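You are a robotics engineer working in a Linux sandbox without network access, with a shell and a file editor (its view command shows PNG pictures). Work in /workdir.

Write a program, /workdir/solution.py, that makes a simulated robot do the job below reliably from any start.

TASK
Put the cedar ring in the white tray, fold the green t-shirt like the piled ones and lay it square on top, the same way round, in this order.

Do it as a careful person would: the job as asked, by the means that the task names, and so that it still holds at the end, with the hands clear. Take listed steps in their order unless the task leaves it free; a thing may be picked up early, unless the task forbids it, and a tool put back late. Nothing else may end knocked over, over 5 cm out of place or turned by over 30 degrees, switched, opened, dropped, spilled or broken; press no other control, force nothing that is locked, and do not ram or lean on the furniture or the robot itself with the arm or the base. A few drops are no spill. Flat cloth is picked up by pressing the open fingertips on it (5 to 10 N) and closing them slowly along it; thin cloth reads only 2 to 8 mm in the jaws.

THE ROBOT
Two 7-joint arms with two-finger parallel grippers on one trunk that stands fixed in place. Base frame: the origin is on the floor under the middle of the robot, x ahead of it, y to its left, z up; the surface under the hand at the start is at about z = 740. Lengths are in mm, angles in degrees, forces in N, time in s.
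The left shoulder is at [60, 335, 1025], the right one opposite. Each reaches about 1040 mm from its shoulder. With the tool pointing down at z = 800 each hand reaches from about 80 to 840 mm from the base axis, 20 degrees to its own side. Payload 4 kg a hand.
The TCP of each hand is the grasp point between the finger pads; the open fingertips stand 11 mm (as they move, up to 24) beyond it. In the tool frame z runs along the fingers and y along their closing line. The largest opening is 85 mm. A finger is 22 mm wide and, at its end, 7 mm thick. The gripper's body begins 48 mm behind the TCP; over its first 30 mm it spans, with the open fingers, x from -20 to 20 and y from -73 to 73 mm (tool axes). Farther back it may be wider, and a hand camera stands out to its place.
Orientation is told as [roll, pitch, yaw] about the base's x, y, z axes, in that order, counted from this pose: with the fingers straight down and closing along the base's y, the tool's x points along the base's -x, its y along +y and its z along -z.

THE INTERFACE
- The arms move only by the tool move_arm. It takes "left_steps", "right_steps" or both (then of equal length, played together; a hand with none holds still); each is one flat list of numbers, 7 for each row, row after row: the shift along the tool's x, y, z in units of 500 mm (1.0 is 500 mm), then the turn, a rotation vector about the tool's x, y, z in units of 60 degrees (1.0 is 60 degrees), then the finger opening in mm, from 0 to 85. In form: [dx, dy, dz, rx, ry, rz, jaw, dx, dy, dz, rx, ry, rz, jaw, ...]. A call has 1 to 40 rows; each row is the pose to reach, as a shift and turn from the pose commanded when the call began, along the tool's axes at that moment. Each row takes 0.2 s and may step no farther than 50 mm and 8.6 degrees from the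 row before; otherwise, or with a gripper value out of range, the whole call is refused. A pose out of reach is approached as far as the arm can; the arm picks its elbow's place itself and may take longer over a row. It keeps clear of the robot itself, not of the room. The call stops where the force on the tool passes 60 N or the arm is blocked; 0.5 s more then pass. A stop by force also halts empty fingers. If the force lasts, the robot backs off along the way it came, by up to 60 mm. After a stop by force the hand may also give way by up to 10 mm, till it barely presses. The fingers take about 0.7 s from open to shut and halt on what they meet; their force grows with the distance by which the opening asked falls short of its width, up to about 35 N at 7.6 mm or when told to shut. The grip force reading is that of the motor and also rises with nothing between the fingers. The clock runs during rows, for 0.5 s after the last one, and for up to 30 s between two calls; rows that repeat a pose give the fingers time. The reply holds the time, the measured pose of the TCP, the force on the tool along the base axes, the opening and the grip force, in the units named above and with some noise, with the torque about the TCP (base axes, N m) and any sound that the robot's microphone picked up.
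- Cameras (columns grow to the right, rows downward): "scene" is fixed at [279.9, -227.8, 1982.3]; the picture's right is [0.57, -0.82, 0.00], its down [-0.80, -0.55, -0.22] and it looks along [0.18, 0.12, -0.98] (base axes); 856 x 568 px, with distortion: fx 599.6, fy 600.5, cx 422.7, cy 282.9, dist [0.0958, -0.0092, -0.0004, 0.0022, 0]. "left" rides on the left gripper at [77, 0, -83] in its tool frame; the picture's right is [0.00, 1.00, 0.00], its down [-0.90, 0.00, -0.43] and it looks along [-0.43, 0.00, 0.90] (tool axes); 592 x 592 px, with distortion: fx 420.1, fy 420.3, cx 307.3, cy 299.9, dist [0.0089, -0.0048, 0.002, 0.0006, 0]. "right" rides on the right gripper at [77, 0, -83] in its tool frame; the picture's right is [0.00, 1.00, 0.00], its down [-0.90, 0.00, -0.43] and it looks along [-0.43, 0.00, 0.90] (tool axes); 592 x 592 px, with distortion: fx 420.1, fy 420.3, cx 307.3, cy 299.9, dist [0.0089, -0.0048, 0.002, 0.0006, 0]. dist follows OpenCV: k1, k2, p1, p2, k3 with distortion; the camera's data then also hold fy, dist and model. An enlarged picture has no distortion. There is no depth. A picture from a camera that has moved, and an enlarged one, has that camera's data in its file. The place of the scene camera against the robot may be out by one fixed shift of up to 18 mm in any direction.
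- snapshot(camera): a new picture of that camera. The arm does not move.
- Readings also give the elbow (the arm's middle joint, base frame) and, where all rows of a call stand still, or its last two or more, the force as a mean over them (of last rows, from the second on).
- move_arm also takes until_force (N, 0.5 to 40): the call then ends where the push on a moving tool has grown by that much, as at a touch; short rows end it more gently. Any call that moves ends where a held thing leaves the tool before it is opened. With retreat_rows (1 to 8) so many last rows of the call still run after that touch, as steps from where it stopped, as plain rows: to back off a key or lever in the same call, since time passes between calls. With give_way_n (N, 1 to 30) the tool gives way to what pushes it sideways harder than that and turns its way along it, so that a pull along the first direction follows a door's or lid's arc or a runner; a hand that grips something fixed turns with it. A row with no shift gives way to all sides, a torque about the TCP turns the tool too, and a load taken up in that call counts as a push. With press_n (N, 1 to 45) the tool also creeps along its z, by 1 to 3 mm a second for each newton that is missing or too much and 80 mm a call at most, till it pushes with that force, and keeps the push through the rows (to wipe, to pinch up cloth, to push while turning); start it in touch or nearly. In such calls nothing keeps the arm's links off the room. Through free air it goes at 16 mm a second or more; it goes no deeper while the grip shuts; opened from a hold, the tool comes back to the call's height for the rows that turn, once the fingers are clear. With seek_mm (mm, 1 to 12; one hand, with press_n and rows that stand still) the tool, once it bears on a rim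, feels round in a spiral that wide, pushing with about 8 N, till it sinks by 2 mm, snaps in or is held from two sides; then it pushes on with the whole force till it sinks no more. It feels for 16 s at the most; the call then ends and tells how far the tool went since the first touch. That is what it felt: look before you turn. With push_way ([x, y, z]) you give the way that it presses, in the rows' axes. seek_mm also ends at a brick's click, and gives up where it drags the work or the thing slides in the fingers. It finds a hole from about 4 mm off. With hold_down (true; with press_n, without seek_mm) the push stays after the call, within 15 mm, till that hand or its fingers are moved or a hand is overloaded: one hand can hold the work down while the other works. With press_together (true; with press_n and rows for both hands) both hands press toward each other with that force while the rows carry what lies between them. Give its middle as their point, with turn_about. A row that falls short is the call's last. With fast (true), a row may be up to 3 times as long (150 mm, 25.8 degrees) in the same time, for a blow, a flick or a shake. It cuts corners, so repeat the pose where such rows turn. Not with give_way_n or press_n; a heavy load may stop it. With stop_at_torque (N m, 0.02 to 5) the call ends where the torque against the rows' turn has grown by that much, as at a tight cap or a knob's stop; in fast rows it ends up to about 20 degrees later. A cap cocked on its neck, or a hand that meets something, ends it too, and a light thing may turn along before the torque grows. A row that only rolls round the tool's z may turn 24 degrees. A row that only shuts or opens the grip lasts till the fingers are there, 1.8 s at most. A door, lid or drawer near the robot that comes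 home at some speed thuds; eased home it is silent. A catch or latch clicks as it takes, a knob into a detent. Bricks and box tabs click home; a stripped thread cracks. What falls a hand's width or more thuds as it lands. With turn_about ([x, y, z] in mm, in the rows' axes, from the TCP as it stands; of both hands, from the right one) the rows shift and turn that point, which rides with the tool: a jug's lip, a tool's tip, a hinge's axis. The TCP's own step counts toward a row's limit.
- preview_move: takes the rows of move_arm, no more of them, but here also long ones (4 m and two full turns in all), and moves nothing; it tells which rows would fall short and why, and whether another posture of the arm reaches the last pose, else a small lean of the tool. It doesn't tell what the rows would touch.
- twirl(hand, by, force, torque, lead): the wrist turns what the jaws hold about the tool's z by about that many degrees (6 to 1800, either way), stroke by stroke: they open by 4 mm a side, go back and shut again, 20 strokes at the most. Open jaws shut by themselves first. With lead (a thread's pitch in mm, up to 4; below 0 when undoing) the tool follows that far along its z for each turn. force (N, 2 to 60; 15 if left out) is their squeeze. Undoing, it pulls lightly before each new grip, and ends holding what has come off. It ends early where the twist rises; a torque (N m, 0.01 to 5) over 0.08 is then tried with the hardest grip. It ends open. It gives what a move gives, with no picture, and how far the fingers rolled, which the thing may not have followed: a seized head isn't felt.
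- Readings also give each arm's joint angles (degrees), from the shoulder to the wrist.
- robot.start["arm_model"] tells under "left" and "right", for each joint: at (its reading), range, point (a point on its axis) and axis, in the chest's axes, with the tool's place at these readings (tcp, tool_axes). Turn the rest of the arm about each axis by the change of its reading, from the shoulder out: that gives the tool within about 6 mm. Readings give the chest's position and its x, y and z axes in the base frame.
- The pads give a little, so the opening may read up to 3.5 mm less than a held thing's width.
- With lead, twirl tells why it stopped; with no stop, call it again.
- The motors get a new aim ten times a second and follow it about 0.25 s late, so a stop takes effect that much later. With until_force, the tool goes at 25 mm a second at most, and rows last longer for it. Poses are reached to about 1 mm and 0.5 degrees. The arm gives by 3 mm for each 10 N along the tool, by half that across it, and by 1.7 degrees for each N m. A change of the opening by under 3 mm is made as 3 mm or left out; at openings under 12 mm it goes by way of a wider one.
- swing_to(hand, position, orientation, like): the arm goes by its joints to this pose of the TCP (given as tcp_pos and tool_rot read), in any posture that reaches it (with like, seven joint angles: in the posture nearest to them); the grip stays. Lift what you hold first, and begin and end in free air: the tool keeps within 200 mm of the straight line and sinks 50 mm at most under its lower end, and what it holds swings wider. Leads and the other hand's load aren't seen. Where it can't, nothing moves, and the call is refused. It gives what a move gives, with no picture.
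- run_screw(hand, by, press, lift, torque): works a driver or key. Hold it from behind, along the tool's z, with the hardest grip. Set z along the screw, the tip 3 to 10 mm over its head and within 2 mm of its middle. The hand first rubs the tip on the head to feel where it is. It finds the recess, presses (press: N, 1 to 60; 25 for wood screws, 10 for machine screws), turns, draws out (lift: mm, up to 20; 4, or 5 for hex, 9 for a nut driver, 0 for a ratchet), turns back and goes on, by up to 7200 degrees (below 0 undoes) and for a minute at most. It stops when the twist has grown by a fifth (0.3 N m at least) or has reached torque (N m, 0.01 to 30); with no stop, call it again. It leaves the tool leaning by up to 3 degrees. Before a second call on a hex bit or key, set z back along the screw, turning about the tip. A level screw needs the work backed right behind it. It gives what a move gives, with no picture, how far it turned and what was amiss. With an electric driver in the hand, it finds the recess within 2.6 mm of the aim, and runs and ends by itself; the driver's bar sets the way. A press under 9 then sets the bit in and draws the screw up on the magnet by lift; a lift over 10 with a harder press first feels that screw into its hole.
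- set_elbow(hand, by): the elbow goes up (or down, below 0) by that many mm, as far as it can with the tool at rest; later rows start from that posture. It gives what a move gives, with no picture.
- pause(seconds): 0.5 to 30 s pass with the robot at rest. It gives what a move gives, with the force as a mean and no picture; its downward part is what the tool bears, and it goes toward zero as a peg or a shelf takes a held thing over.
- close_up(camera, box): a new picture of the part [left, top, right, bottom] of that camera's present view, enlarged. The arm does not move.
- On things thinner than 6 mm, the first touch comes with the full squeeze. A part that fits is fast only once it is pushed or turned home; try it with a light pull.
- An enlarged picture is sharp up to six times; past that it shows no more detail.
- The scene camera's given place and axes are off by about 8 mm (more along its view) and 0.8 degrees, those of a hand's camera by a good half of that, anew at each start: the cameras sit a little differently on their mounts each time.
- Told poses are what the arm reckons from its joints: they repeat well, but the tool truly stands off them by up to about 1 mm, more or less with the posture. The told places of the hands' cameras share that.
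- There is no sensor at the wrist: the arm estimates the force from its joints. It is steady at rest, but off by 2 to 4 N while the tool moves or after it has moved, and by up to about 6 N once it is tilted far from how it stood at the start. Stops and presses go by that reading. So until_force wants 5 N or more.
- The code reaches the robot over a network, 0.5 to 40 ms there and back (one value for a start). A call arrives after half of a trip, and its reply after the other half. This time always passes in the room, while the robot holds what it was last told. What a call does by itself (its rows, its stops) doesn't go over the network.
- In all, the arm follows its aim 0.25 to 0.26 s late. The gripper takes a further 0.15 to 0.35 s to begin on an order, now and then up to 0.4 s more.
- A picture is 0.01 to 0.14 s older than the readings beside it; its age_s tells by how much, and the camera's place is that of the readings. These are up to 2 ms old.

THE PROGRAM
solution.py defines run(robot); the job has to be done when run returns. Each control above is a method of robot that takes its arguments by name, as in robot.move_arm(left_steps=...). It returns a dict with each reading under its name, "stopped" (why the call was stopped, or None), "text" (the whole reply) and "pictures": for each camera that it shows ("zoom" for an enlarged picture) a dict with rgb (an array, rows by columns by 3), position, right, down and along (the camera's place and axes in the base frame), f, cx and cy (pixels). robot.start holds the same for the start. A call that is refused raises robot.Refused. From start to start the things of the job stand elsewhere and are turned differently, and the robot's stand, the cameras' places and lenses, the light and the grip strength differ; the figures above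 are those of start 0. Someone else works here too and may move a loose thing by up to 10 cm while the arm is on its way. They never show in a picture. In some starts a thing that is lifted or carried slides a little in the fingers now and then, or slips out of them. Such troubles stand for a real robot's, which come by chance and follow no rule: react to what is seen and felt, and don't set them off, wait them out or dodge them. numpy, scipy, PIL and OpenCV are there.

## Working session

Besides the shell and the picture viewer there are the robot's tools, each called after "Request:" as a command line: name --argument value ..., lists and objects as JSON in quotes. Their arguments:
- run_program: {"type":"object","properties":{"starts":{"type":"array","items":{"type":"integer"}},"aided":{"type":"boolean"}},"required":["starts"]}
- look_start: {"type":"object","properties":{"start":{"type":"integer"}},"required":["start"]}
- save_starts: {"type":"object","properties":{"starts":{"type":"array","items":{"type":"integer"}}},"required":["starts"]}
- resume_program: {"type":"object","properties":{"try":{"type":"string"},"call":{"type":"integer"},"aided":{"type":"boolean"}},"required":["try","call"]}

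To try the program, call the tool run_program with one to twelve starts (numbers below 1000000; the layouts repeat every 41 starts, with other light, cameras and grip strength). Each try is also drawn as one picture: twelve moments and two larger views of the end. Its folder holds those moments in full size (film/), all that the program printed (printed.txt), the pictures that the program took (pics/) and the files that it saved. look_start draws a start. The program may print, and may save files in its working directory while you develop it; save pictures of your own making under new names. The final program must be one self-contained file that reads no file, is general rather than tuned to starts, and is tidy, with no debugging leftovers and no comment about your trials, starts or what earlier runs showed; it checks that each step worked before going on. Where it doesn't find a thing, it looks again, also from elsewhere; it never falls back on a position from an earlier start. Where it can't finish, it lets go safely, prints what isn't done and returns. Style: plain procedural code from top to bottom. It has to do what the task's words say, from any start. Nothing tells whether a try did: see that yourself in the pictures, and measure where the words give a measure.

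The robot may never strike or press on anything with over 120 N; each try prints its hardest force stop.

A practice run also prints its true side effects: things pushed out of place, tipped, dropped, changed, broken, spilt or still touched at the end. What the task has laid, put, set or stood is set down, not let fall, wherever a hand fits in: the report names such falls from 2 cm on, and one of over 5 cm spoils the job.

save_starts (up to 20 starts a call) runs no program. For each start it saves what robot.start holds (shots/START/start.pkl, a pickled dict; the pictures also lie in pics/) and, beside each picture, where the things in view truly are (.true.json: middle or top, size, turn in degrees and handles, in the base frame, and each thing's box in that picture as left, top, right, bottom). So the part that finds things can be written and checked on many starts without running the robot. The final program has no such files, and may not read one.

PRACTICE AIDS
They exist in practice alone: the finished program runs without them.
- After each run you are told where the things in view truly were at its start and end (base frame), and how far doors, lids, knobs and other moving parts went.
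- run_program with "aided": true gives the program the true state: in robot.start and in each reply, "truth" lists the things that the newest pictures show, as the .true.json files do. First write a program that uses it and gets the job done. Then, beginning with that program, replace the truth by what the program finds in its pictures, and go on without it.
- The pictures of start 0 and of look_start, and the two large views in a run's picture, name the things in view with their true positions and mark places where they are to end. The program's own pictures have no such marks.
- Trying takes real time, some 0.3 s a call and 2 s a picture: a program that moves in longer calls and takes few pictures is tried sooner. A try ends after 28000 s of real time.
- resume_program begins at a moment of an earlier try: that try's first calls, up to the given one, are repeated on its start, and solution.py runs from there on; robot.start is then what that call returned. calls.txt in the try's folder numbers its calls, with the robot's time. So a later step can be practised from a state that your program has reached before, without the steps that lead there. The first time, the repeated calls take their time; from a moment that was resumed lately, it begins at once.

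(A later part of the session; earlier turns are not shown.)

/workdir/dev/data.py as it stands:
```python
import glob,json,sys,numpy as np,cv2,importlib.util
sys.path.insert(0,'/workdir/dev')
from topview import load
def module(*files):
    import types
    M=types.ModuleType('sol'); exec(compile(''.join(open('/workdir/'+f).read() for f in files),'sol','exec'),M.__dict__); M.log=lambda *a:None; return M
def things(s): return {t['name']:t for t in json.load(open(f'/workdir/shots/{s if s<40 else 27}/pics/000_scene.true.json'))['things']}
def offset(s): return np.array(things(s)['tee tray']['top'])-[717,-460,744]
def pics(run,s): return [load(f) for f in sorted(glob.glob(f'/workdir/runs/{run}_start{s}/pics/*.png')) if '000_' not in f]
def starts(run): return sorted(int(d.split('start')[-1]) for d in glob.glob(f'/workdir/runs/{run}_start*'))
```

```bash
cd /workdir/dev; cat src/2_see.py
```

```text
# ---------------------------------------------------------------- seeing

def project(picture, points):
    d = points - picture["position"]
    x, y = (d @ picture[axis] / (d @ picture["along"]) for axis in ("right", "down"))
    k1, k2, p1, p2, k3 = picture.get("dist", np.zeros(5))
    r2 = x * x + y * y
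    gain = 1 + r2 * (k1 + r2 * (k2 + r2 * k3))
    column = picture["cx"] + picture["f"] * (x * gain + 2 * p1 * x * y + p2 * (r2 + 2 * x * x))
    line = picture["cy"] + picture.get("fy", picture["f"]) * (y * gain + 2 * p2 * x * y + p1 * (r2 + 2 * y * y))
    return column.astype(np.float32), line.astype(np.float32)


def top_view(picture, z):
    """The picture laid on the level plane at height z: each pixel's place, and its colour against the table's.

    Brightness, red over green and green over blue are logarithms, so the light and the camera's cast drop out.
    """
    ticks = np.linspace(-0.8, 0.8, 600) * (picture["position"][2] - z)
    places = np.dstack(np.meshgrid(ticks, ticks, indexing="ij")) + picture["position"][:2]
    pixels = project(picture, np.dstack([places, np.full(places.shape[:2], z)]))
    rgb = cv2.remap(picture["rgb"], *pixels, cv2.INTER_LINEAR)
    rim = (np.minimum(*pixels) < 5) | (np.maximum(*pixels) > len(picture["rgb"]) - 6)
    logs = np.log(cv2.GaussianBlur(rgb.astype(np.float32), (0, 0), 1.0) + 4)
    colours = np.dstack([logs.mean(2), -np.diff(logs, axis=2)])
    key = picture["camera"] + " wood"
    if key not in S:
        light, red, yellow = colours.transpose(2, 0, 1)
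        S[key] = np.median(colours[(light > np.median(light)) & (abs(red - 0.2) < 0.12) & (abs(yellow - 0.3) < 0.14)], axis=0)
    light, red, yellow = (colours - S[key]).transpose(2, 0, 1)
    return dict(places=places, pixel=ticks[1] - ticks[0], light=light, rim=rim,
                wood=(abs(red) < 0.07) & (abs(yellow) < 0.09) & (light > -0.55),
                green=((red < -0.27) & (yellow > -0.2)) | ((red < 0.08) & (yellow > 0.35)),
                print=(yellow > 0.4) & (red > -0.27),
                orange=(yellow > 0.3) & (red > 0.12) & (red < 0.2 + 0.4 * yellow),
                cedar=(red > 0.22) & (yellow < 0.9 * red) & (red < 0.62),
                white=(red < -0.05) & (red > -0.25) & (yellow < -0.08) & (light > -0.15))


def outlines(view, colour, least):
    """The outlines of the patches of that colour that are wider than least and wholly in view, the largest first."""
    size = max(1, round(least / view["pixel"] / 2)) * 2 + 1
    mask = cv2.morphologyEx(view[colour].astype(np.uint8), cv2.MORPH_OPEN, cv2.getStructuringElement(cv2.MORPH_ELLIPSE, (size, size)))
    found = sorted(cv2.findContours(mask, cv2.RETR_EXTERNAL, cv2.CHAIN_APPROX_NONE)[0], key=cv2.contourArea, reverse=True)
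    return [view["places"][c[:, 0, 1], c[:, 0, 0]] for c in found if len(c) > 20 and not view["rim"][c[:, 0, 1], c[:, 0, 0]].any()]


def area(outline):
    return cv2.contourArea(outline.astype(np.float32))


def centroid(outline):
    m = cv2.moments(outline.astype(np.float32))
    return np.array([m["m10"], m["m01"]]) / m["m00"]


def rectangle(outline):
    """Middle, size and angle of the least rectangle round the outline; its first side is the one nearest to x."""
    angle = wrap(cv2.minAreaRect(outline.astype(np.float32))[2], 90)
    own = outline @ frame(angle).T
    return (own.min(0) + own.max(0)) / 2 @ frame(angle), np.ptp(own, axis=0), angle


def resample(outline, step):
    closed = np.vstack([outline, outline[:1]])
    run_length = np.r_[0, np.cumsum(np.linalg.norm(np.diff(closed, axis=0), axis=1))]
    return np.column_stack([np.interp(np.arange(0, run_length[-1], step), run_length, v) for v in closed.T])


def snapshot(hand):
    """A picture from that hand, with the camera's place corrected by what is known of its error."""
    reply = S["robot"].snapshot(camera=hand)
    log_truth(reply)
    picture = dict(reply["pictures"][hand], camera=hand)
    error = S.get(hand + " error", np.zeros(2)) * (0.5 + 0.5 * (picture["position"][2] - TABLE) / VIEW_HEIGHT)
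    picture["position"] = picture["position"] - error @ [picture["right"], picture["down"]]
    return picture


def look_down(hand, xy, yaw=180.0):
    """A picture from straight above xy, with the other hand out of the way."""
    lean = -CAMERA_TILT * way(yaw)
    place = np.r_[xy, TABLE + VIEW_HEIGHT] - tool_axes(yaw, lean) @ CAMERA_PLACE
    go({h: dict(p=place, yaw=yaw, lean=lean, jaw=85) if h == hand else at(rest_pose(h)) for h in HANDS})
    untwist()
    return snapshot(hand)


def shirt_in(picture, z=TABLE + 4):
    found = [o for o in outlines(top_view(picture, z), "green", 4) if area(o) > 8000]
    return resample(found[0], 2.0) if found else None


def ring_in(picture):
    """The middle of the ring's underside; its height follows from how large the ring looks."""
    view, eye = top_view(picture, TABLE), picture["position"]
    for outline in outlines(view, "cedar", 6):
        narrow, wide = sorted(cv2.minAreaRect(outline.astype(np.float32))[1])
        middle = centroid(outline)
        top = eye[2] + (TABLE - eye[2]) * RING_WIDTH / narrow
        round_enough = wide < 1.3 * narrow and 0.7 < area(outline) / (narrow * wide) < 0.86
        if round_enough and abs(top - TABLE) < 130 and S["front"] < middle[0] < S["back"]:
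            z = np.clip(top, TABLE + RING_HEIGHT, TABLE + 80) - RING_HEIGHT / 2
            return eye + (np.r_[middle, TABLE] - eye) * (eye[2] - z) / (eye[2] - TABLE) - [0, 0, RING_HEIGHT / 2]
    return None


def tray_in(picture):
    view = top_view(picture, TABLE + 30)
    view["white"] &= (view["places"][..., 0] > S["front"]) & (view["places"][..., 0] < S["back"])
    for outline in outlines(view, "white", 60):
        middle, size, angle = rectangle(outline)
        if size.min() > 150 and size.max() < 350 and area(outline) > 0.8 * size.prod():
            return dict(middle=middle, size=size, angle=angle)
    return None


def pile_in(picture):
    """The top shirt of the pile; its angle is the heading of the end where the collar's seams show."""
    view = top_view(picture, S["pile top"])
    for outline in outlines(view, "orange", 10):
        middle, size, angle = rectangle(outline)
        if size.min() > 150 and size.max() < 300 and area(outline) > 0.85 * size.prod():
            own = (view["places"] - middle) @ frame(angle).T / size
            seams = abs(view["light"] - cv2.GaussianBlur(view["light"], (0, 0), 3.0))
            ends = [seams[(abs(own[..., 0] - end) < 0.13) & (abs(own[..., 1]) < 0.3)].mean() for end in (0.3, -0.3)]
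            log("pile", middle, size, angle, np.array(ends) * 1000)
            return dict(middle=middle, size=size, angle=angle + 180 * np.argmax(ends))
    return None


def free_run(ticks, share, start):
    """The ends of the stretch round start in which the share of free table stays high."""
    blocked = np.r_[ticks[0], ticks[share < 0.75], ticks[-1]]
    return blocked[blocked < start].max(), blocked[blocked > start].min()


def measure_table(picture, heap):
    """Finds the front, the back and the middle line of the free part of the table round the heap."""
    view = top_view(picture, TABLE)
    x, y = view["places"][:, 0, 0], view["places"][0, :, 1]
    free = view["wood"] | (np.linalg.norm(view["places"] - centroid(heap), axis=2) < np.ptp(heap, axis=0).max() * 0.7)
    middle = centroid(heap)
    S["front"], S["back"] = free_run(x, free[:, abs(y - middle[1]) < 200].mean(1), middle[0])
    S["middle"] = np.mean(free_run(y, free[(x > middle[0]) & (x < S["back"])].mean(0), middle[1]))
    log("table", S["front"], S["back"], S["middle"])


def camera_error(pictures):
    """The camera's sideways error, from two pictures that it took at one place, turned differently."""
    seen = [centroid(shirt_in(p)) for p in pictures]
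    turned = [np.array([p["right"], p["down"]]).T[:2] for p in pictures]
    return np.linalg.solve(turned[0] - turned[1], seen[0] - seen[1])


def print_in(picture, outline, z):
    """The middle of the shirt's print, if that shows."""
    view = top_view(picture, z)
    spots = [p for p in view["places"][view["print"]] if cv2.pointPolygonTest(outline.astype(np.float32), tuple(p), True) > 8]
    return np.mean(spots, axis=0) if len(spots) * view["pixel"] ** 2 > 300 else None


def see_shirt():
    """The shirt's outline and the middle of its print."""
    for aside in (0, 300, -300):
        picture = look_down("left" if aside >= 0 else "right", [S["front"] + 150, S["middle"] + aside])
        outline = shirt_in(picture)
        if outline is not None:
            return outline, print_in(picture, outline, TABLE + 4)
    raise Trouble("the shirt is not in sight")


def fit(model, outline, headings):
    """Lays the model on the outline, starting from each heading; gives the least mean gap, its origin and its heading."""
    model, tree, results = resample(model, 6.0), cKDTree(outline), []
    for angle in headings:
        origin = outline.mean(0) - model.mean(0) @ frame(angle)
        for k in range(30):
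            gaps, nearest = tree.query(model @ frame(angle) + origin)
            weights = 1 / (1 + (gaps / max(4.0, 40.0 - 2 * k)) ** 2)
            own, seen = np.average(model, 0, weights), np.average(outline[nearest], 0, weights)
            H = ((model - own) * weights[:, None]).T @ (outline[nearest] - seen)
            angle = heading([H[0, 0] + H[1, 1], H[0, 1] - H[1, 0]])
            origin = seen - own @ frame(angle)
        gaps = np.minimum(cdist(model @ frame(angle) + origin, outline), 25)
        results.append(((gaps.min(0).mean() + gaps.min(1).mean()) / 2, origin, angle % 360))
    return min(results, key=lambda result: result[0])


def fit_folded(outline):
    """The best fit of a shirt that has its collar toward the robot and none, one or both of its sides folded in."""
    limits = ((np.inf, np.inf), (np.inf, HALF_WIDTH), (HALF_WIDTH, HALF_WIDTH))
    models = [np.clip(resample(SHIRT, 2.0), [0, -right], [np.inf, left]) for right, left in limits]
    return min((fit(model, outline, [180]) for model in models), key=lambda result: result[0])


def corners(outline):
    """Indices of the places where the outline turns sharply outward."""
    before, after = outline - np.roll(outline, 15, axis=0), np.roll(outline, -15, axis=0) - outline
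    turn = wrap(heading(after.T) - heading(before.T)) * np.sign(cv2.contourArea(outline.astype(np.float32), True))
    return [i for i in np.flatnonzero(turn > 40) if turn[i] >= np.take(turn, range(i - 14, i + 15), mode="wrap").max()]


def bulk(outline):
    """The places that lie deepest inside the outline."""
    low = outline.min(0) - 10
    inside = cv2.fillPoly(np.zeros(np.int32(np.ptp(outline, axis=0))[::-1] + 20, np.uint8), [np.int32(outline - low)], 1)
    depth = cv2.distanceTransform(inside, cv2.DIST_L2, 5).T
    return np.argwhere(depth > 0.8 * depth.max()) + low


def loose_end(outline):
    """The part of the outline that stands out farthest from the bulk of the heap."""
    return outline[uniform_filter1d(cKDTree(bulk(outline)).query(outline)[0], 35, mode="wrap").argmax()]


def hem_of(outline):
    """The two ends of the best straight edge that is as long as the hem and has the sides running off squarely."""
    best, points = None, corners(outline)
    for i in points:
        for j in points:
            edge = np.take(outline, range(i, i + (j - i) % len(outline) + 1), axis=0, mode="wrap")
            width = length(edge[-1] - edge[0])
            if not 250 < width < 345 or 2.0 * len(edge) > 1.25 * width:
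                continue
            bow = abs((edge - edge[0]) @ way(heading(edge[-1] - edge[0]) + 90)).max()
            sides = [outline[(i - 45) % len(outline)] - edge[0], outline[(j + 45) % len(outline)] - edge[-1]]
            skew = [abs(side @ unit(edge[-1] - edge[0])) + 90 - length(side) for side in sides]
            cost = bow + 0.5 * abs(width - HEM_WIDTH) + 0.5 * min(skew) + 0.2 * max(skew)
            log("hem?", edge[0], edge[-1], width, bow, np.array(skew), cost)
            if cost < 50 and (best is None or cost < best[0]):
                best = cost, edge[0], edge[-1]
    return best and best[1:]


def edge_at(own, axis, place, sign, band=8.0):
    """The outermost reach of the outline along one axis, at a place on the other."""
    off = abs(own[:, 1 - axis] - place)
    return sign * np.max(sign * own[off < off.min() + band, axis])


def is_packet(outline, mark, slack=0.0):
    """Whether the shirt lies as a neat oblong of the pile's size, with its chest up and its collar away from the robot."""
    middle, size, angle = rectangle(outline)
    own = (outline - middle) @ frame(angle).T
    bulges = [size[k] / 2 - np.median([side * edge_at(own, k, t * size[1 - k], side, 3) for t in np.linspace(-0.4, 0.4, 17)])
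              for k in (0, 1) for side in (1, -1)]
    if mark is None or max(abs(size - PACKET)) > 18 + slack or area(outline) < 0.85 * size.prod() or max(bulges) > 15:
        return False
    along, across = frame(angle) @ (mark - middle)
    return along < -15 and abs(across) < 20 and abs(angle) < 25
```

```bash
cd /workdir/dev; cat src/3_ring.py; cat dbg.py; cat var.py; cat which.py | head -30; cat build.sh
```

```text
# ---------------------------------------------------------------- the table and the ring

def survey():
    """Finds the shirt and the free part of the table, and measures the left camera's error on the way."""
    for h in HANDS[::-1]:
        swing(h, rest_pose(h))
    for hand, xy in (("left", (420, 50)), ("left", (500, 350)), ("right", (500, -300))):
        heap = shirt_in(look_down(hand, xy))
        if heap is not None:
            break
    else:
        raise Trouble("the shirt is not in sight")
    above = centroid(heap) - [60, 0]
    S["left error"] = camera_error([look_down("left", above, yaw) for yaw in (90.0, 180.0)])
    picture = snapshot("left")
    measure_table(picture, shirt_in(picture))
    S["spot"] = handover_spot(picture)
    log("error", S["left error"], "spot", S["spot"])


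def handover_spot(picture):
    """A bare place on the table, as near to both shoulders as there is one."""
    view = top_view(picture, TABLE)
    bare = cv2.morphologyEx(view["wood"].astype(np.uint8), cv2.MORPH_CLOSE, np.ones((5, 5)))
    places = view["places"][cv2.distanceTransform(bare, cv2.DIST_L2, 5) * view["pixel"] > 80]
    if not len(places):
        raise Trouble("the table has no bare place")
    return places[cdist(places, [shoulder(h)[:2] for h in HANDS]).max(1).argmin()]


def find(name, finder, first):
    """Looks down on the stretch of the table first mm left of its middle, then on the others, till the finder sees its thing."""
    for forward in (130, 260):
        for aside in sorted((440, 0, -440), key=lambda a: abs(a - first)):
            thing = finder(look_down("left" if aside >= 0 else "right", [S["front"] + forward, S["middle"] + aside]))
            if thing is not None:
                return thing
    raise Trouble(f"the {name} is not in sight")


def lies_in(tray, point):
    return bool(np.all(abs(frame(tray["angle"]) @ (point[:2] - tray["middle"])) < tray["size"] / 2 - 20))


def nearest_hand(point):
    return min(HANDS, key=lambda h: length(point[:2] - shoulder(h)[:2]))


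def take_ring(hand, ring):
    """Follows the ring from close above, feels for what it lies on and grips it; gives that height."""
    for _ in range(4):
        pose = grip_pose(hand, ring, 90)
        go({hand: at(pose, 150, 85)}, {hand: at(pose, 50, 85)}, still([hand]))
        seen = ring_in(snapshot(hand))
        if seen is None:
            raise Trouble("the ring is no longer there")
        moved, ring = length((seen - ring)[:2]), seen
        if moved < 20:
            break
    ground = feel(hand, grip_pose(hand, ring, 90), 72, 25, 30)
    brief("ground %.1f ring %s" % (ground, ring.round()), [hand])
    go({hand: dict(p=np.r_[S[hand][:2], ground + 3 - drawn_back(RING_WIDTH)])}, {hand: dict(jaw=0)})
    brief("ring", [hand])
    S["taken"] = {hand: S[hand] - [0, 0, 6, 0, 0, 0, 0]}
    if abs(opening(hand) - RING_WIDTH) > 5:
        raise Trouble("the ring is not in the fingers")
    return ground


def set_ring_down(hand, way_points, height):
    """Carries the ring at that height and lowers it at the last point till it touches."""
    poses = [grip_pose(hand, np.r_[xy, height], 90) for xy in way_points]
    go({hand: dict(p=np.r_[S[hand][:2], height])}, *[{hand: at(q)} for q in poses], {hand: at(poses[-1], TABLE + 25 - height)}, still([hand]), step=35)
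    touched = go({hand: at(poses[-1], TABLE - 12 - height)}, step=5, until_force=6)
    brief("set %s" % touched, [hand])
    go({hand: dict(jaw=70), "rows": 2}, {hand: dict(by=[0, 0, 150])})


def put_ring_in_tray():
    """Where one hand does not reach both the ring and the tray, the ring changes hands on the table."""
    tray, aside = find("tray", tray_in, -440), 440
    for _ in range(8):
        try:
            ring = find("ring", ring_in, aside)
            aside, hand = ring[1] - S["middle"], nearest_hand(tray["middle"])
            direct = length((ring - shoulder(hand))[:2]) < 700 or nearest_hand(ring) == hand
            log("ring at", ring, direct)
            if direct:
                tray = find("tray", tray_in, tray["middle"][1] - S["middle"])
                if lies_in(tray, ring):
                    return
            else:
                hand = nearest_hand(ring)
            go({h: at(rest_pose(h)) for h in HANDS if h != hand})
            ground = take_ring(hand, ring)
            if direct:
                set_ring_down(hand, [tray["middle"] - [25, 0]], TABLE + 80)
            else:
                set_ring_down(hand, [[S["front"] + 85, ring[1] - SIDE[hand] * 150], S["spot"]], ground + 20)
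            aside = S[hand][1] - S["middle"]
        except Trouble as trouble:
            log("trouble", trouble)
            back_off()
    raise Trouble("the ring is not in the tray")


def measure_pile():
    """Finds the pile and feels how high it is."""
    S["pile top"] = TABLE + 40
    middle = find("pile", pile_in, 440)["middle"]
    hand = nearest_hand(middle)
    pose = grip_pose(hand, np.r_[middle, TABLE], 90)
    go({hand: at(pose, 200, 40)})
    S["pile top"] = feel(hand, pose, 40, 100, 0)
    log("pile top", S["pile top"])
    go({hand: at(pose, 200, 40)})
    S["pile"] = find("pile", pile_in, middle[1] - S["middle"])


# ---------------------------------------------------------------- debugging (not in the final program)
import time
T0 = time.time()
V = {}


def log(*a):
    with open("log.txt", "a") as f:
        print("[%5.1f %4.0f]" % (S.get("reply", {}).get("t", 0), time.time() - T0), *[np.round(x, 1).tolist() if isinstance(x, (np.ndarray, float, np.floating)) else x for x in a], file=f)


def brief(tag, hands=HANDS):
    r = S["reply"]
    log(tag, *[x for h in hands for x in ("|" + h[0], S[h][:6].round().astype(int).tolist(), "F", r[h + "_force"], "jaw", r[h + "_opening"], r[h + "_grasp_force"])])


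def log_truth(r):
    S["pictures"] = S.get("pictures", 0) + 1
    for g in r.get("truth", []):
        if g["name"] == "green t-shirt":
            log("  pic", S["pictures"], "tee", np.array(g["own_corners"]).astype(int), "neck", g["neck"], "open", g["lies_open"], "top", g["top_z"], "corners", np.array(g["corners"]).astype(int)[:, :2])
        if g["name"] == "cedar ring" and not S.get("ring done"):
            log("  pic", S["pictures"], "ring", g["centre"])


def stereo(xy):
    for dy in (-60, 60):
        lean = -CAMERA_TILT * way(180)
        place = np.r_[xy[0] - 25, xy[1] + dy - 20 * (xy[1] - S["middle"] > 300), TABLE + 420] - tool_axes(180, lean) @ CAMERA_PLACE
        go({"left": dict(p=place, yaw=180, lean=lean, jaw=85)})
        S["robot"].snapshot(camera="left")




DEFAULT = dict(steps=14, arch=0.28, c_across=66, c_in=4, c_jaw=24, c_short=14, c_spread=3, brush=22, cuff_shift=0, slack=12)


def variant(robot):
    V.update(DEFAULT)
    s = which(robot.start)
    if s in (13, 9, 4, 7, 23, 6):
        V.update(cuff_shift=35)
    if s in (13, 9, 4, 14, 2, 8):
        V.update(arch=0.38)
    log("variant", s, V)


def which(start):
    d = {(523, 148): 0, (413, 203): 1, (431, 160): 2, (491, 390): 3, (466, 420): 4, (435, 326): 5, (444, 122): 6, (427, 336): 7, (494, 360): 8, (404, 219): 9, (441, 318): 10, (417, 194): 11, (407, 213): 12, (502, 209): 13, (414, 199): 14, (438, 141): 15, (516, 383): 16, (450, 429): 17, (447, 310): 18, (438, 137): 19, (500, 406): 20, (430, 332): 21, (426, 173): 22, (459, 292): 23, (486, 242): 24, (481, 253): 25, (492, 232): 26, (428, 168): 27, (411, 206): 28, (408, 212): 29, (421, 185): 30, (424, 177): 31, (508, 192): 32, (409, 209): 33, (499, 379): 34, (402, 223): 35, (530, 324): 36, (415, 197): 37, (417, 193): 38, (424, 181): 39}
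    p = start["left_tcp_pos"]
    return d[min(d, key=lambda k: abs(k[0] - p[0]) + abs(k[1] - p[1]))]
cd /workdir/dev; cat src/1_arm.py dbg.py src/2_see.py src/3_ring.py src/4_shirt.py which.py var.py > ../solution.py
```

```bash
cd /workdir/dev; cat src/4_shirt.py
```

```text
# ---------------------------------------------------------------- spreading the shirt

def centre_line():
    """Where the shirt is laid: on the table's middle, or as near to it as suits both arms."""
    return float(np.clip(0, S["middle"] - 50, S["middle"] + 45))


def tip_grip(hand, outline, tip):
    """A pinch just inside a tip of the outline, closing along the tip."""
    inward = unit(outline[np.linalg.norm(outline - tip, axis=1) < 70].mean(0) - tip)
    return grip_pose(hand, np.r_[tip + 12 * inward, TABLE], heading(inward))


def lay_out(hand, yaw):
    """Lifts what one hand holds till it hangs free and lays it out across the table, over itself."""
    x, y = S["front"] + 210, S["middle"] + 15
    go({hand: dict(by=[0, 0, 200 + 200 * (abs(S[hand][1] - y) > 280)])}, {hand: dict(p=[x, y + SIDE[hand] * 110, TABLE + 490])}, {hand: dict(yaw=yaw)},
       still([hand], 3), {hand: dict(p=[x, y + SIDE[hand] * 60, TABLE + 286])}, {hand: dict(p=[x, y - SIDE[hand] * 220, TABLE + 16], lean=[0, 0])})
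    brief("drawn", [hand])
    let_go([hand], 40)


def draw_out(outline):
    """Lays the heap out by its loosest end."""
    tip = loose_end(outline)
    pose = tip_grip("left", outline, tip)
    natural = bearing("left", tip) + 180
    turn = wrap(90 - heading(tip - centroid(outline)))
    if not pose[4:6].any():
        pose[3] = natural + wrap(pose[3] + turn / 2 - natural, 180) - turn / 2
    pose[3] = np.clip(pose[3], natural - 150, natural + 150)
    pinch({"left": pose}, 40)
    lay_out("left", np.clip(pose[3] + turn, natural - 140, natural + 140))


def start_afresh(outline, mark):
    """Takes the shirt by its top layer, wherever it lies, so that its folds fall out."""
    point = bulk(outline).mean(0) if mark is None else mark
    hand = nearest_hand(point)
    pose = grip_pose(hand, np.r_[point, TABLE], 90)
    go({h: at(pose, 250, 40) if h == hand else at(rest_pose(h)) for h in HANDS})
    pose[2] = feel(hand, pose, 40, 140, 10)
    pinch({hand: pose}, 40, press=5)
    lay_out(hand, 180.0)


def pair(middle, gap, angle, yaws, **change):
    """A leg for both hands, gap apart round the middle, on a line turned by the angle from the y axis."""
    return {h: dict(p=middle + np.r_[SIDE[h] * gap / 2 * way(90 + angle), 0], yaw=yaws[h] + angle, **change) for h in HANDS}


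def hang_up(place, yaws, widest):
    """Lifts what both hands hold to that place, draws it taut between them and gives their distance."""
    across = (S["left"] - S["right"])[:2]
    start, gap, angle = (S["left"] + S["right"])[:3] / 2 + [0, 0, 100], length(across), wrap(heading(across) - 90)
    gap = min(gap, widest - 20)
    go(each(HANDS, by=[0, 0, 100]), *[pair(start + (place - start) * f, gap, angle * (1 - f), yaws) for f in (0.25, 0.5, 0.75)],
       pair(place, gap, 0, yaws, lean=[10, 0]), still(HANDS))
    go(pair(place, widest, 0, yaws), step=10, until_force=5)
    brief("taut")
    check_hold(HANDS)
    return length((S["left"] - S["right"])[:2])


def tips_of(outline, last):
    """The two tips that lie farthest apart; or, if the shirt was last laid by two tips, one of those and a new one."""
    points = outline[(abs(outline[:, 1] - S["middle"]) < 245) | (outline[:, 0] < S["front"] + 220)]
    if last is None:
        spans = cdist(points, points)
        return points[list(np.unravel_index(spans.argmax(), spans.shape))] if spans.max() > 320 else None
    own = (points - last[0]) @ frame(heading(last[1] - last[0])).T
    apex = points[abs(own[:, 1]).argmax()]
    ends = [points[np.argmax(side * own[:, 0] - 0.5 * abs(own[:, 1]))] for side in (1, -1)]
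    return np.array([apex, max(ends, key=lambda end: length(end - apex))]) if abs(own[:, 1]).max() > 100 else None


def lay_by_tips(outline, tips):
    """Hangs the shirt between two tips and lays it away from the robot; gives the places where they were let go."""
    pinch({h: tip_grip(h, outline, tip) for h, tip in zip(HANDS, sorted(tips, key=lambda p: -p[1]))}, 40)
    x, y, yaws = S["front"], S["middle"], dict.fromkeys(HANDS, 180.0)
    gap = hang_up(np.array([x + 130, y, TABLE + 410]), yaws, 470) - 12
    go(pair([x + 65, y, TABLE + 346], gap, 0, yaws, lean=[0, 0]), pair([x + 345, y, TABLE + 46], gap, 0, yaws), pair([x + 405, y, TABLE + 11], gap, 0, yaws), step=40)
    places = [S[h][:2].copy() for h in HANDS]
    let_go(HANDS, 40)
    return places


def lay_by_hem(outline, left, right, turned):
    """Lays the shirt by its hem corners, away from the robot or, if turned, across the table."""
    across = unit(left - right)
    inward = way(heading(across) + 90) * np.sign(way(heading(across) + 90) @ (centroid(outline) - left))
    angle, poses, yaws = wrap(heading(across) - 90), {}, {}
    end = -90.0 if turned else 0.0
    for h, corner in zip(HANDS, (left, right)):
        pose = grip_pose(h, np.r_[corner, TABLE], heading(inward))
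        sideways = (way(pose[3]) @ inward) ** 2
        pose[:2] += (5 + 10 * sideways) * inward - (15 - 10 * sideways) * SIDE[h] * across
        yaws[h] = min(pose[3] - angle + np.array([-180, 0, 180]), key=lambda yaw: max(abs(yaw + a - bearing(h, corner) - 180) for a in (angle, end)))
        poses[h] = np.r_[pose[:3], yaws[h] + angle, pose[4:]]
    pinch(poses, 30)
    x, y = S["front"], centre_line()
    above = np.array([x + (240 if turned else 100), y, TABLE + 470])
    gap = min(hang_up(above, yaws, HEM_WIDTH - 6) - 10, HEM_WIDTH - 24)
    if turned:
        side = 1 if S["middle"] >= -15 else -1
        aside = np.array([x + 235, S["middle"] + side * 220, TABLE + 466])
        go(*[pair(above + (aside - above) * f, gap, end * f, yaws) for f in (0.25, 0.5, 0.75, 1)], pair(aside - [0, 0, 100], gap, end, yaws),
           pair([x + 235, -side * 30, TABLE + 11], gap, end, yaws, lean=[0, 0]), step=35)
    else:
        go(pair([x + 5, y, TABLE + 461], gap, 0, yaws, lean=[0, 0]), still(HANDS, 4), pair([x + 25, y, TABLE + 416], gap, 0, yaws),
           pair([x + 380, y, TABLE + 56], gap, 0, yaws, lean=[10, 0]), {**pair([x + 427, y, TABLE + 9], gap, 0, yaws, lean=[15, 0]), "step": 25}, step=35)
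    brief("laid")
    right_corner = S["right"][:2].copy()
    let_go(HANDS)
    return right_corner if turned else None


def spread(outline, mark, before):
    """One step toward a shirt that lies flat, face down, with its hem away from the robot; gives what the next step should know."""
    hem, tips = hem_of(outline), tips_of(outline, before.get("tips"))
    misfit, _, angle = fit(SHIRT, outline, range(0, 360, 30))
    log("shirt: misfit", misfit, angle, "mark", mark, "hem", hem, "tips", tips)
    if hem:
        left, right = sorted(hem, key=lambda p: -p[1])
        turned = False
        if before.get("corner") is not None:
            left, right = sorted(hem, key=lambda p: length(p - before["corner"]))
        elif misfit < 11:
            left, right = sorted(hem, key=lambda p: p @ way(angle + (90 if mark is None else -90)))
            turned = abs(wrap(heading(left - right) - 90)) > 100
            if turned:
                left, right = right, left
        return dict(corner=lay_by_hem(outline, left, right, turned))
    if tips is not None and before.get("count", 0) < 3:
        return dict(tips=lay_by_tips(outline, tips), count=before.get("count", 0) + 1)
    draw_out(outline)
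    return {}


# ---------------------------------------------------------------- folding

def turn_over(targets, rest, arch):
    """Carries the pinched cloth over an arch to the targets, lets it go and brushes the pinched edge flat."""
    legs = [{} for _ in range(10)]
    for h, target in targets.items():
        start, travel = S[h], target - S[h][:2]
        for leg, f in zip(legs, np.linspace(0.1, 1, 10)):
            done, height = (1 - np.cos(np.pi * f)) / 2, arch * length(travel) * np.sin(np.pi * f) + rest * f
            leg[h] = dict(p=np.r_[start[:2] + done * travel, TABLE + height], lean=start[4:6] * (1 - f))
    onward = unit(sum(target - S[h][:2] for h, target in targets.items()))
    go(*legs, step=28)
    brief("over", targets)
    check_hold(HANDS)
    let_go(HANDS, 26, [0, 0, 5], np.r_[V["brush"] * onward, 4])


def fold_side(outline, origin, angle, side):
    """Folds the side to the left (1) or right (-1) of the line from hem to collar, by its hem corner and its cuff."""
    R = frame(angle)
    own = (outline - origin) @ R.T
    upper = own[own[:, 0] > 230]
    cuff = upper[np.argmax(upper @ [0.2, side])] - [2, side * 12]
    along = edge_at(own, 0, side * 120, -1) + 20
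    corner = np.array([along, edge_at(own, 1, along, side) - side * 8])
    points = dict(zip(HANDS[::-side], (corner, cuff)))
    log("side", side, corner, cuff)
    pinch(level_pair({h: p @ R + origin for h, p in points.items()}, angle), 30, press=9)
    turn_over({h: [u - V["cuff_shift"] * (u > 200), side * min(2 * HALF_WIDTH + 6 - side * v, side * v)] @ R + origin for h, (u, v) in points.items()}, 14, 0.375)


def fold_collar(outline):
    """Folds the near end of the strip over by its shoulders, so that the collar comes to lie on the hem."""
    middle, size, angle = rectangle(outline)
    R = frame(angle)
    own = (outline - middle) @ R.T
    poses, targets = {}, {}
    for h in HANDS:
        across = sum(edge_at(own, 1, 60 - size[0] / 2, side) for side in (1, -1)) / 2 + SIDE[h] * V["c_across"]
        point = [edge_at(own, 0, across, -1, 3) + V["c_in"], across] @ R + middle
        poses[h] = grip_pose(h, np.r_[point, TABLE], angle, 70)
        targets[h] = [edge_at(own, 0, 0, 1, 60) - V["c_short"], across + SIDE[h] * V["c_spread"]] @ R + middle
    log("strip", middle, size, angle)
    pinch(poses, V["c_jaw"], press=12)
    turn_over(targets, 18, V["arch"])


# ---------------------------------------------------------------- stacking

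def stack(outline):
    """Takes the packet by its sides near the collar, lets it hang and lays it out on the pile."""
    pile, top = S["pile"], S["pile top"]
    middle, size, angle = rectangle(outline)
    R = frame(angle)
    own = (outline - middle) @ R.T
    along, hang, poses = size[0] / 2 - 70, size[0] - 70, {}
    for h in HANDS:
        point = [along, edge_at(own, 1, along, SIDE[h]) * 0.97 - SIDE[h] * 25] @ R + middle
        poses[h] = grip_pose(h, np.r_[point, TABLE], angle + 90)
        poses[h][4:6] -= SIDE[h] * 10 * R[1]
    log("packet", middle, size, angle)
    pinch(poses, 62, press=12, least=5.0)
    start, gap = (S["left"] + S["right"])[:2] / 2, length((S["left"] - S["right"])[:2])

    def leg(xy, z, turn, leans, slack):
        both = pair(np.r_[xy, z], gap - slack, turn, dict.fromkeys(HANDS, 180.0))
        return {h: dict(both[h], lean=lean * way(turn + 90) + 20 * way(turn)) for h, lean in zip(HANDS, leans)}

    def over_pile(forward, up):
        return leg(pile["middle"] + (forward + 4) * way(pile["angle"]), top + up, pile["angle"], (0, 40), V["slack"])

    go(leg(start - 20 * R[0], TABLE + 70, angle, (-10, 10), 8), leg(start - 120 * R[0], TABLE + hang + 20, angle, (-10, 15), 8),
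       leg(start - 140 * R[0], TABLE + hang + 90, angle, (-10, 20), 8), over_pile(-99, hang + 45), still(HANDS, 3), step=30)
    brief("hung")
    check_hold(HANDS, 3.0)
    go(over_pile(-105, hang - 10), over_pile(along - 45, 60), over_pile(along, 18), step=20)
    brief("placed")
    go({**each(HANDS, jaw=34), "rows": 2}, {**{h: dict(by=-35 * axes(S[h])[:, 2] + [0, 0, 10]) for h in HANDS}, "step": 15}, each(HANDS, by=[0, 0, 100]))


def lies_on_pile():
    """Whether the shirt lies neatly on the pile, with each of its edges near the pile's."""
    pile, z = S["pile"], S["pile top"] + 15
    picture = look_down("left", pile["middle"])
    outline = shirt_in(picture, z)
    if outline is None:
        return False
    own = (outline - pile["middle"]) @ frame(pile["angle"]).T
    log("result", *rectangle(own))
    stereo(pile["middle"])
    return is_packet(outline, print_in(picture, outline, z + 15)) and abs(np.r_[own.max(0), -own.min(0)] - np.tile(PACKET / 2, 2)).max() < 20


def fold_and_stack():
    """Looks at the shirt and does what it needs next, till it lies on the pile."""
    before, folded = {}, False
    for _ in range(V["steps"]):
        outline, mark = see_shirt()
        misfit, origin, angle = fit_folded(outline)
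        wide = [side for side in (1, -1) if max(side * (outline - origin) @ way(angle + 90)) > HALF_WIDTH + 14]
        astray = abs(centroid(outline)[1] - S["middle"]) > 230
        log("seen: misfit", misfit, origin, angle, "mark", mark, "wide", wide, "size", rectangle(outline)[1], "setbacks", S["setbacks"])
        try:
            if not astray and S["setbacks"] < 4 and is_packet(outline, mark, 4):
                stereo(rectangle(outline)[0])
                stack(outline)
                if lies_on_pile():
                    return
            elif S["setbacks"] < 4 and misfit < 11 and mark is None and abs(angle - 180) < 15:
                fold_side(outline, origin, angle, wide[0]) if wide else fold_collar(outline)
                before, folded = {}, True
            elif astray or folded or S["setbacks"] > 4:
                start_afresh(outline, mark)
                before, folded = {}, False
            else:
                before = spread(outline, mark, before)
            S["setbacks"] = 0
        except Trouble as trouble:
            log("trouble", trouble)
            S["setbacks"] += 1
            back_off()
    raise Trouble("the shirt does not come out neat")


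def job():
    survey()
    put_ring_in_tray()
    S["ring done"] = True
    measure_pile()
    fold_and_stack()
    log("done")


def run(robot):
    S.clear()
    S.update({h: np.array([0, 0, 0, 180.0, 0, 0, 85.0]) for h in HANDS}, robot=robot, taken={}, setbacks=0)
    note(robot.start, HANDS)
    variant(robot)
    try:
        job()
    except (Trouble, robot.Refused) as trouble:
        log("trouble", trouble)
```

```bash
cd /workdir/dev; ls ../runs | tail; ls ../runs/022; python3 seq.py 022
```

```text
022_start13
022_start14
022_start2
022_start23
022_start3
022_start4
022_start6
022_start7
022_start8
022_start9
0 | 18 draw | 21 tips | 18 hem | 6 S1 | 6 S-1 | 5 431x180 COLLAR !cloth is not in fingers | 4 442x180 COLLAR !cloth is not in fingers | 4 443x181 COLLAR !cloth is not in fingers | 4 442x181 COLLAR !cloth is not in fingers | 4 443x180 draw | 18 222x202 draw | 20 tips | 17 tips | 18 hem !shirt does not come out neat
2 | 18 draw | 22 tips | 18 hem | 6 S1 | 6 S-1 | 5 444x179 COLLAR !cloth is not in fingers | 4 442x181 COLLAR | 15 216x189 STACK result [-0.1, -1.0] [220.9, 189.2] -1.0 done
3 | 18 draw | 20 tips | 18 hem | 7 S1 | 7 S-1 | 6 426x181 COLLAR | 14 220x186 STACK result [7.2, -1.3] [218.7, 185.4] 0.2 done
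4 !row 12 (left hand): held thing left tool | 18 draw | 20 tips | 15 hem | 6 S1 | 6 S-1 | 6 438x190 COLLAR !cloth is not in fingers | 5 439x189 COLLAR | 15 213x195 STACK result [-1.0, 9.5] [204.1, 196.7] 2.0 | 16 225x227 draw | 19 draw | 19 tips | 18 tips | 18 tips | 19 draw !shirt does not come out neat
6 | 18 draw | 20 tips | 18 hem | 9 S1 | 8 S-1 | 6 434x184 COLLAR | 16 204x201 draw | 19 draw | 22 tips | 20 tips | 16 hem | 9 hem | 19 hem | 8 S1 !shirt does not come out neat
7 | 18 draw | 20 tips | 17 hem | 5 S1 | 6 S-1 | 5 438x187 COLLAR !cloth is not in fingers | 5 441x186 COLLAR !cloth is not in fingers | 5 440x186 COLLAR !cloth is not in fingers | 5 442x184 COLLAR !cloth is not in fingers | 5 439x186 draw | 17 210x220 draw | 22 tips | 18 tips | 14 tips !shirt does not come out neat
8 !ring is no longer there | 19 draw | 22 tips | 18 hem | 6 S1 | 5 S-1 !cloth is not in fingers back off stopped in row 3 (right hand):  back off stopped in row 1 (right hand):  back off a pose is out of reach | 6 S-1 | 8 437x171 COLLAR | 16 215x179 STACK result [4.5, -6.9] [207.5, 170.3] -2.1 | 16 226x190 draw | 19 draw | 20 tips | 19 tips | 14 hem | 15 hem !shirt does not come out neat
9 !row 17 (left hand): held thing left tool | 18 draw | 20 tips | 18 hem | 6 S1 !cloth is not in fingers | 7 S1 | 6 S-1 | 5 450x197 COLLAR !cloth is not in fingers !shirt is not in sight
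11 | 18 draw | 20 tips | 18 hem | 6 S1 | 5 S-1 | 5 429x182 COLLAR | 14 218x188 STACK result [1.7, -3.4] [223.6, 181.8] -1.8 done
13 | 18 draw | 20 tips | 18 hem | 9 S1 | 8 S-1 | 6 425x194 COLLAR !cloth is not in fingers | 6 430x197 COLLAR !cloth is not in fingers | 6 432x199 COLLAR !row 3 (left hand): held thing left tool | 6 433x199 COLLAR | 16 213x205 STACK result [-2.8, 7.0] [213.6, 200.7] 3.0 done
14 | 18 draw | 20 tips | 18 hem | 6 S1 | 5 S-1 | 6 438x177 COLLAR | 15 227x192 STACK result [-4.9, 5.7] [242.7, 201.9] -15.6 | 16 draw | 19 draw | 20 tips | 19 tips | 18 hem | 6 S1 | 4 S-1 !shirt does not come out neat
23 | 18 draw | 22 tips | 16 hem | 6 S1 | 6 S-1 | 4 445x189 COLLAR !cloth is not in fingers | 4 440x189 COLLAR !cloth is not in fingers | 4 442x189 COLLAR !cloth is not in fingers | 4 443x189 COLLAR | 16 220x202 draw | 17 tips | 20 tips | 21 tips | 21 draw !shirt does not come out neatls: cannot access '../runs/022': No such file or directory
```

```bash
cd /workdir/dev; cat seq.py; cat sheet.py; cat hm.py; cat mkres.py; cat pk.py
```

```text
"""seq.py RUN [starts]: the steps of each try in one line"""
import sys,re,glob
from data import starts
for s in (sys.argv[2].split(',') if len(sys.argv)>2 else starts(sys.argv[1])):
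    L=open(f'/workdir/runs/{sys.argv[1]}_start{s}/log.txt').read().split('\n'); out=[]; on=False
    for l in L:
        t=re.sub(r'^\[[^\]]*\] ','',l)
        if t.startswith('seen'):
            on=True; m=re.search(r'misfit (\S+).*size \[(\S+), (\S+)\]',t); out.append('\n   ' if len(out)<0 else '| %.0f'%float(m[1])+(' %.0fx%.0f'%(float(m[2]),float(m[3])) if min(float(m[2]),float(m[3]))<225 and float(m[1])<11 or max(float(m[2]),float(m[3]))<260 and len(out)>2 else ''))
        elif t.startswith('side'): out.append('S'+t.split()[1])
        elif t.startswith('strip'): out.append('COLLAR')
        elif t.startswith('packet'): out.append('STACK')
        elif t.startswith('drawn'): out.append('draw')
        elif t.startswith('laid'): out.append('hem')
        elif t.startswith('taut'): out.append('hang')
        elif t.startswith('result'): out.append(t)
        elif t.startswith('trouble'): out.append('!'+re.sub(r'stopped in |; the comm.*|the ','',t[8:])[:48])
        elif t.startswith('done') or t.startswith('back off'): out.append(t[:40])
    print(s,' '.join(out).replace('hang hem','hem').replace('hang','tips'))
"""sheet.py RUN width [starts|-] [lo hi]: top views of the shirt after the ring step"""
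import sys,glob,cv2,numpy as np,re,json
sys.path.insert(0,'/workdir/dev')
from mont import mont
run=sys.argv[1]; w=int(sys.argv[2]); sel=sys.argv[3].split(',') if len(sys.argv)>3 and sys.argv[3]!='-' else None
lo,hi=(int(sys.argv[4]),int(sys.argv[5])) if len(sys.argv)>5 else (0,99)
rows=[]
for d in sorted(glob.glob(f'/workdir/runs/{run}_start*'),key=lambda d:int(d.split('start')[-1])):
    if sel and d.split('start')[-1] not in sel: continue
    fs=[f for f in sorted(glob.glob(d+'/pics/*_left.png')+glob.glob(d+'/pics/*_right.png')) if '000_' not in f]
    try:
        L=open(d+'/log.txt').read(); k=re.search(r'first shirt picture (\d+)',L)
        k=int(k.group(1)) if k else int(re.findall(r'pic (\d+)',L[:L.index('shirt: misfit')])[-1])-1
    except Exception: k=0
    fs=fs[k:]
    fs=fs[lo:hi] if hi else fs[lo:]
    if fs: rows.append([(cv2.imread(f)[20:460,85:525],d.split('start')[-1]+':'+f.split('/')[-1][:3]) for f in fs])
n=max(map(len,rows)); ims=[];ls=[]
for r in rows:
    r=r+[(np.zeros((440,440,3),np.uint8),'')]*(n-len(r)); ims+=[x[0] for x in r]; ls+=[x[1] for x in r]
mont(ims,'/workdir/dev/t.png',n,w,ls)
"""hm.py RUNS width [starts] [cols] [pair index from the end]: picture and height map from the stereo pairs"""
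from data import *
from mont import mont
M=module('dev/src/1_arm.py','dev/src/2_see.py'); runs,w=sys.argv[1].split(','),int(sys.argv[2]); ims=[];ls=[]
def height(a,b):
    M.S.clear(); a['camera']='left'; 
    v=M.top_view(a,760); m=v['green']; n,lab,st,cen=cv2.connectedComponentsWithStats(m.astype(np.uint8)); k=1+st[1:,4].argmax(); c=v['places'][lab==k].mean(0)
    base=782 if a['position'][1]-a['off']>300 else 740
    t=np.linspace(140,-140,280); G=np.dstack(np.meshgrid(t,t,indexing='ij'))+c
    def prep(p):
        g=np.log(p['rgb'].astype(np.float32).sum(2)+10); h=cv2.GaussianBlur(g,(0,0),0.8)-cv2.GaussianBlur(g,(0,0),4)
        return h/np.sqrt(cv2.GaussianBlur(h*h,(0,0),3)+1e-5)
    A,B=prep(a),prep(b); zs=np.arange(base-10,base+75,1.5); sc=[]
    for z in zs:
        P=np.dstack([G,np.full((280,280),z)]); x,y=[cv2.remap(I,*M.project(p,P),cv2.INTER_LINEAR) for I,p in((A,a),(B,b))]
        sc.append(cv2.GaussianBlur(x*y,(0,0),5))
    Z=cv2.medianBlur(zs[np.argmax(sc,0)].astype(np.float32),5)
    rgb=[cv2.remap(p['rgb'],*M.project(p,np.dstack([G,Z])),cv2.INTER_LINEAR).astype(np.float32) for p in (a,b)]
    mask=np.all([(r[...,1]>1.12*r[...,0])|((r[...,1]>1.9*r[...,2])&(r[...,1]>.75*r[...,0])) for r in rgb],0)
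    mask=cv2.morphologyEx(cv2.morphologyEx(mask.astype(np.uint8),cv2.MORPH_CLOSE,np.ones((7,7))),cv2.MORPH_OPEN,np.ones((5,5)))
    inner=cv2.erode(mask,np.ones((21,21)))>0; h=Z-base; q=np.percentile(h[inner],[5,50,95,99.5])
    pic=cv2.remap(a['rgb'],*M.project(a,np.dstack([G,np.full((280,280),base+q[1])])),cv2.INTER_LINEAR)[...,::-1].astype(np.float32)
    pic=np.clip(pic*125/np.median(pic[90:190,90:190,1]),0,255).astype(np.uint8)
    col=cv2.applyColorMap(np.clip(h*255/60,0,255).astype(np.uint8),cv2.COLORMAP_TURBO)*mask[...,None]
    return pic,col,'%.0f/%.0f/%.0f/%.0f sd%.1f'%(*q,h[inner].std())
for run in runs:
  for s in (sys.argv[3].split(',') if len(sys.argv)>3 and sys.argv[3]!='-' else starts(run)):
    P=[load(f) for f in sorted(glob.glob(f'/workdir/runs/{run}_start{s}/pics/*_left.png')) if '000_' not in f]
    P=[dict(p,off=offset(int(s)%41)[1]) for p in P if abs(p['position'][2]-1160)<6 and p['along'][2]<-.99]
    pairs=list(zip(P[::2],P[1::2]))
    for a,b in (pairs if len(sys.argv)<6 else pairs[int(sys.argv[5]):][:1]):
        pic,col,lab=height(a,b); ims+=[pic,col]; ls+=[f'{run}:{s}',lab]; print(run,s,lab)
mont(ims,'t.png',int(sys.argv[4]) if len(sys.argv)>4 else 6,w,ls)
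"""mkres.py RUN START 'python body' -> solution.py that resumes with that start's knowledge"""
import sys,re,subprocess
run,s,body=sys.argv[1:4]
L=open(f'/workdir/runs/{run}_start{s}/log.txt').read()
t=re.search(r'\] table (\S+) (\S+) (\S+)',L).groups(); e=re.search(r'error (\[.*?\])',L).group(1)
top=re.search(r'pile top (\S+)',L).group(1); p=re.findall(r'\] pile (\[.*?\]) (\[.*?\]) (\S+)',L)[-1]
subprocess.run(['sh','/workdir/dev/build.sh'])
open('/workdir/solution.py','a').write(f'''

def variant(robot):
    V.update(DEFAULT)
    S.update({{"front": {t[0]}, "back": {t[1]}, "middle": {t[2]}, "left error": np.array({e}), "pile top": {top}, "ring done": True}})
    for h in HANDS:
        S[h][6] = min(opening(h), 85)


def job():
    pile = dict(middle=np.array({p[0]}), size=np.array({p[1]}), angle={p[2]})
'''+''.join('    '+l+'\n' for l in body.split('\n')))
"""pk.py RUNS: measures of the packets on the table and on the pile"""
from data import *
M=module('dev/src/1_arm.py','dev/src/2_see.py')
for run in sys.argv[1].split(','):
  for s in starts(run):
    out=[]; off=offset(s%41)
    for p in pics(run,s)[-8:]:
        if p['position'][2]<1250 or p['right'][1]>-.9: continue
        p['camera']='left'; M.S.clear(); z=(782 if p['position'][1]-off[1]>300 else 740)+15; o=M.shirt_in(p,z)
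        if o is None or M.area(o)>50000: continue
        c,size,a=M.rectangle(o); own=(o-c)@M.frame(a).T; v=M.top_view(p,z+15); pr=(v['places'][v['print']]-c)@M.frame(a).T; pr=pr[(abs(pr)<size/2-10).all(1)]
        if size.max()>260 or not len(pr): continue
        st=[size[k]/2-np.median([sg*M.edge_at(own,k,t*size[1-k],sg,3) for t in np.linspace(-.4,.4,17)]) for k in(0,1) for sg in(1,-1)]
        out.append('%.0fx%.0f a%.0f fill %.2f out %s mark %s'%(*size,a,M.area(o)/size.prod(),np.int32(st),np.int32(pr.mean(0))))
    if out: print(run,s,' | '.join(out))
```

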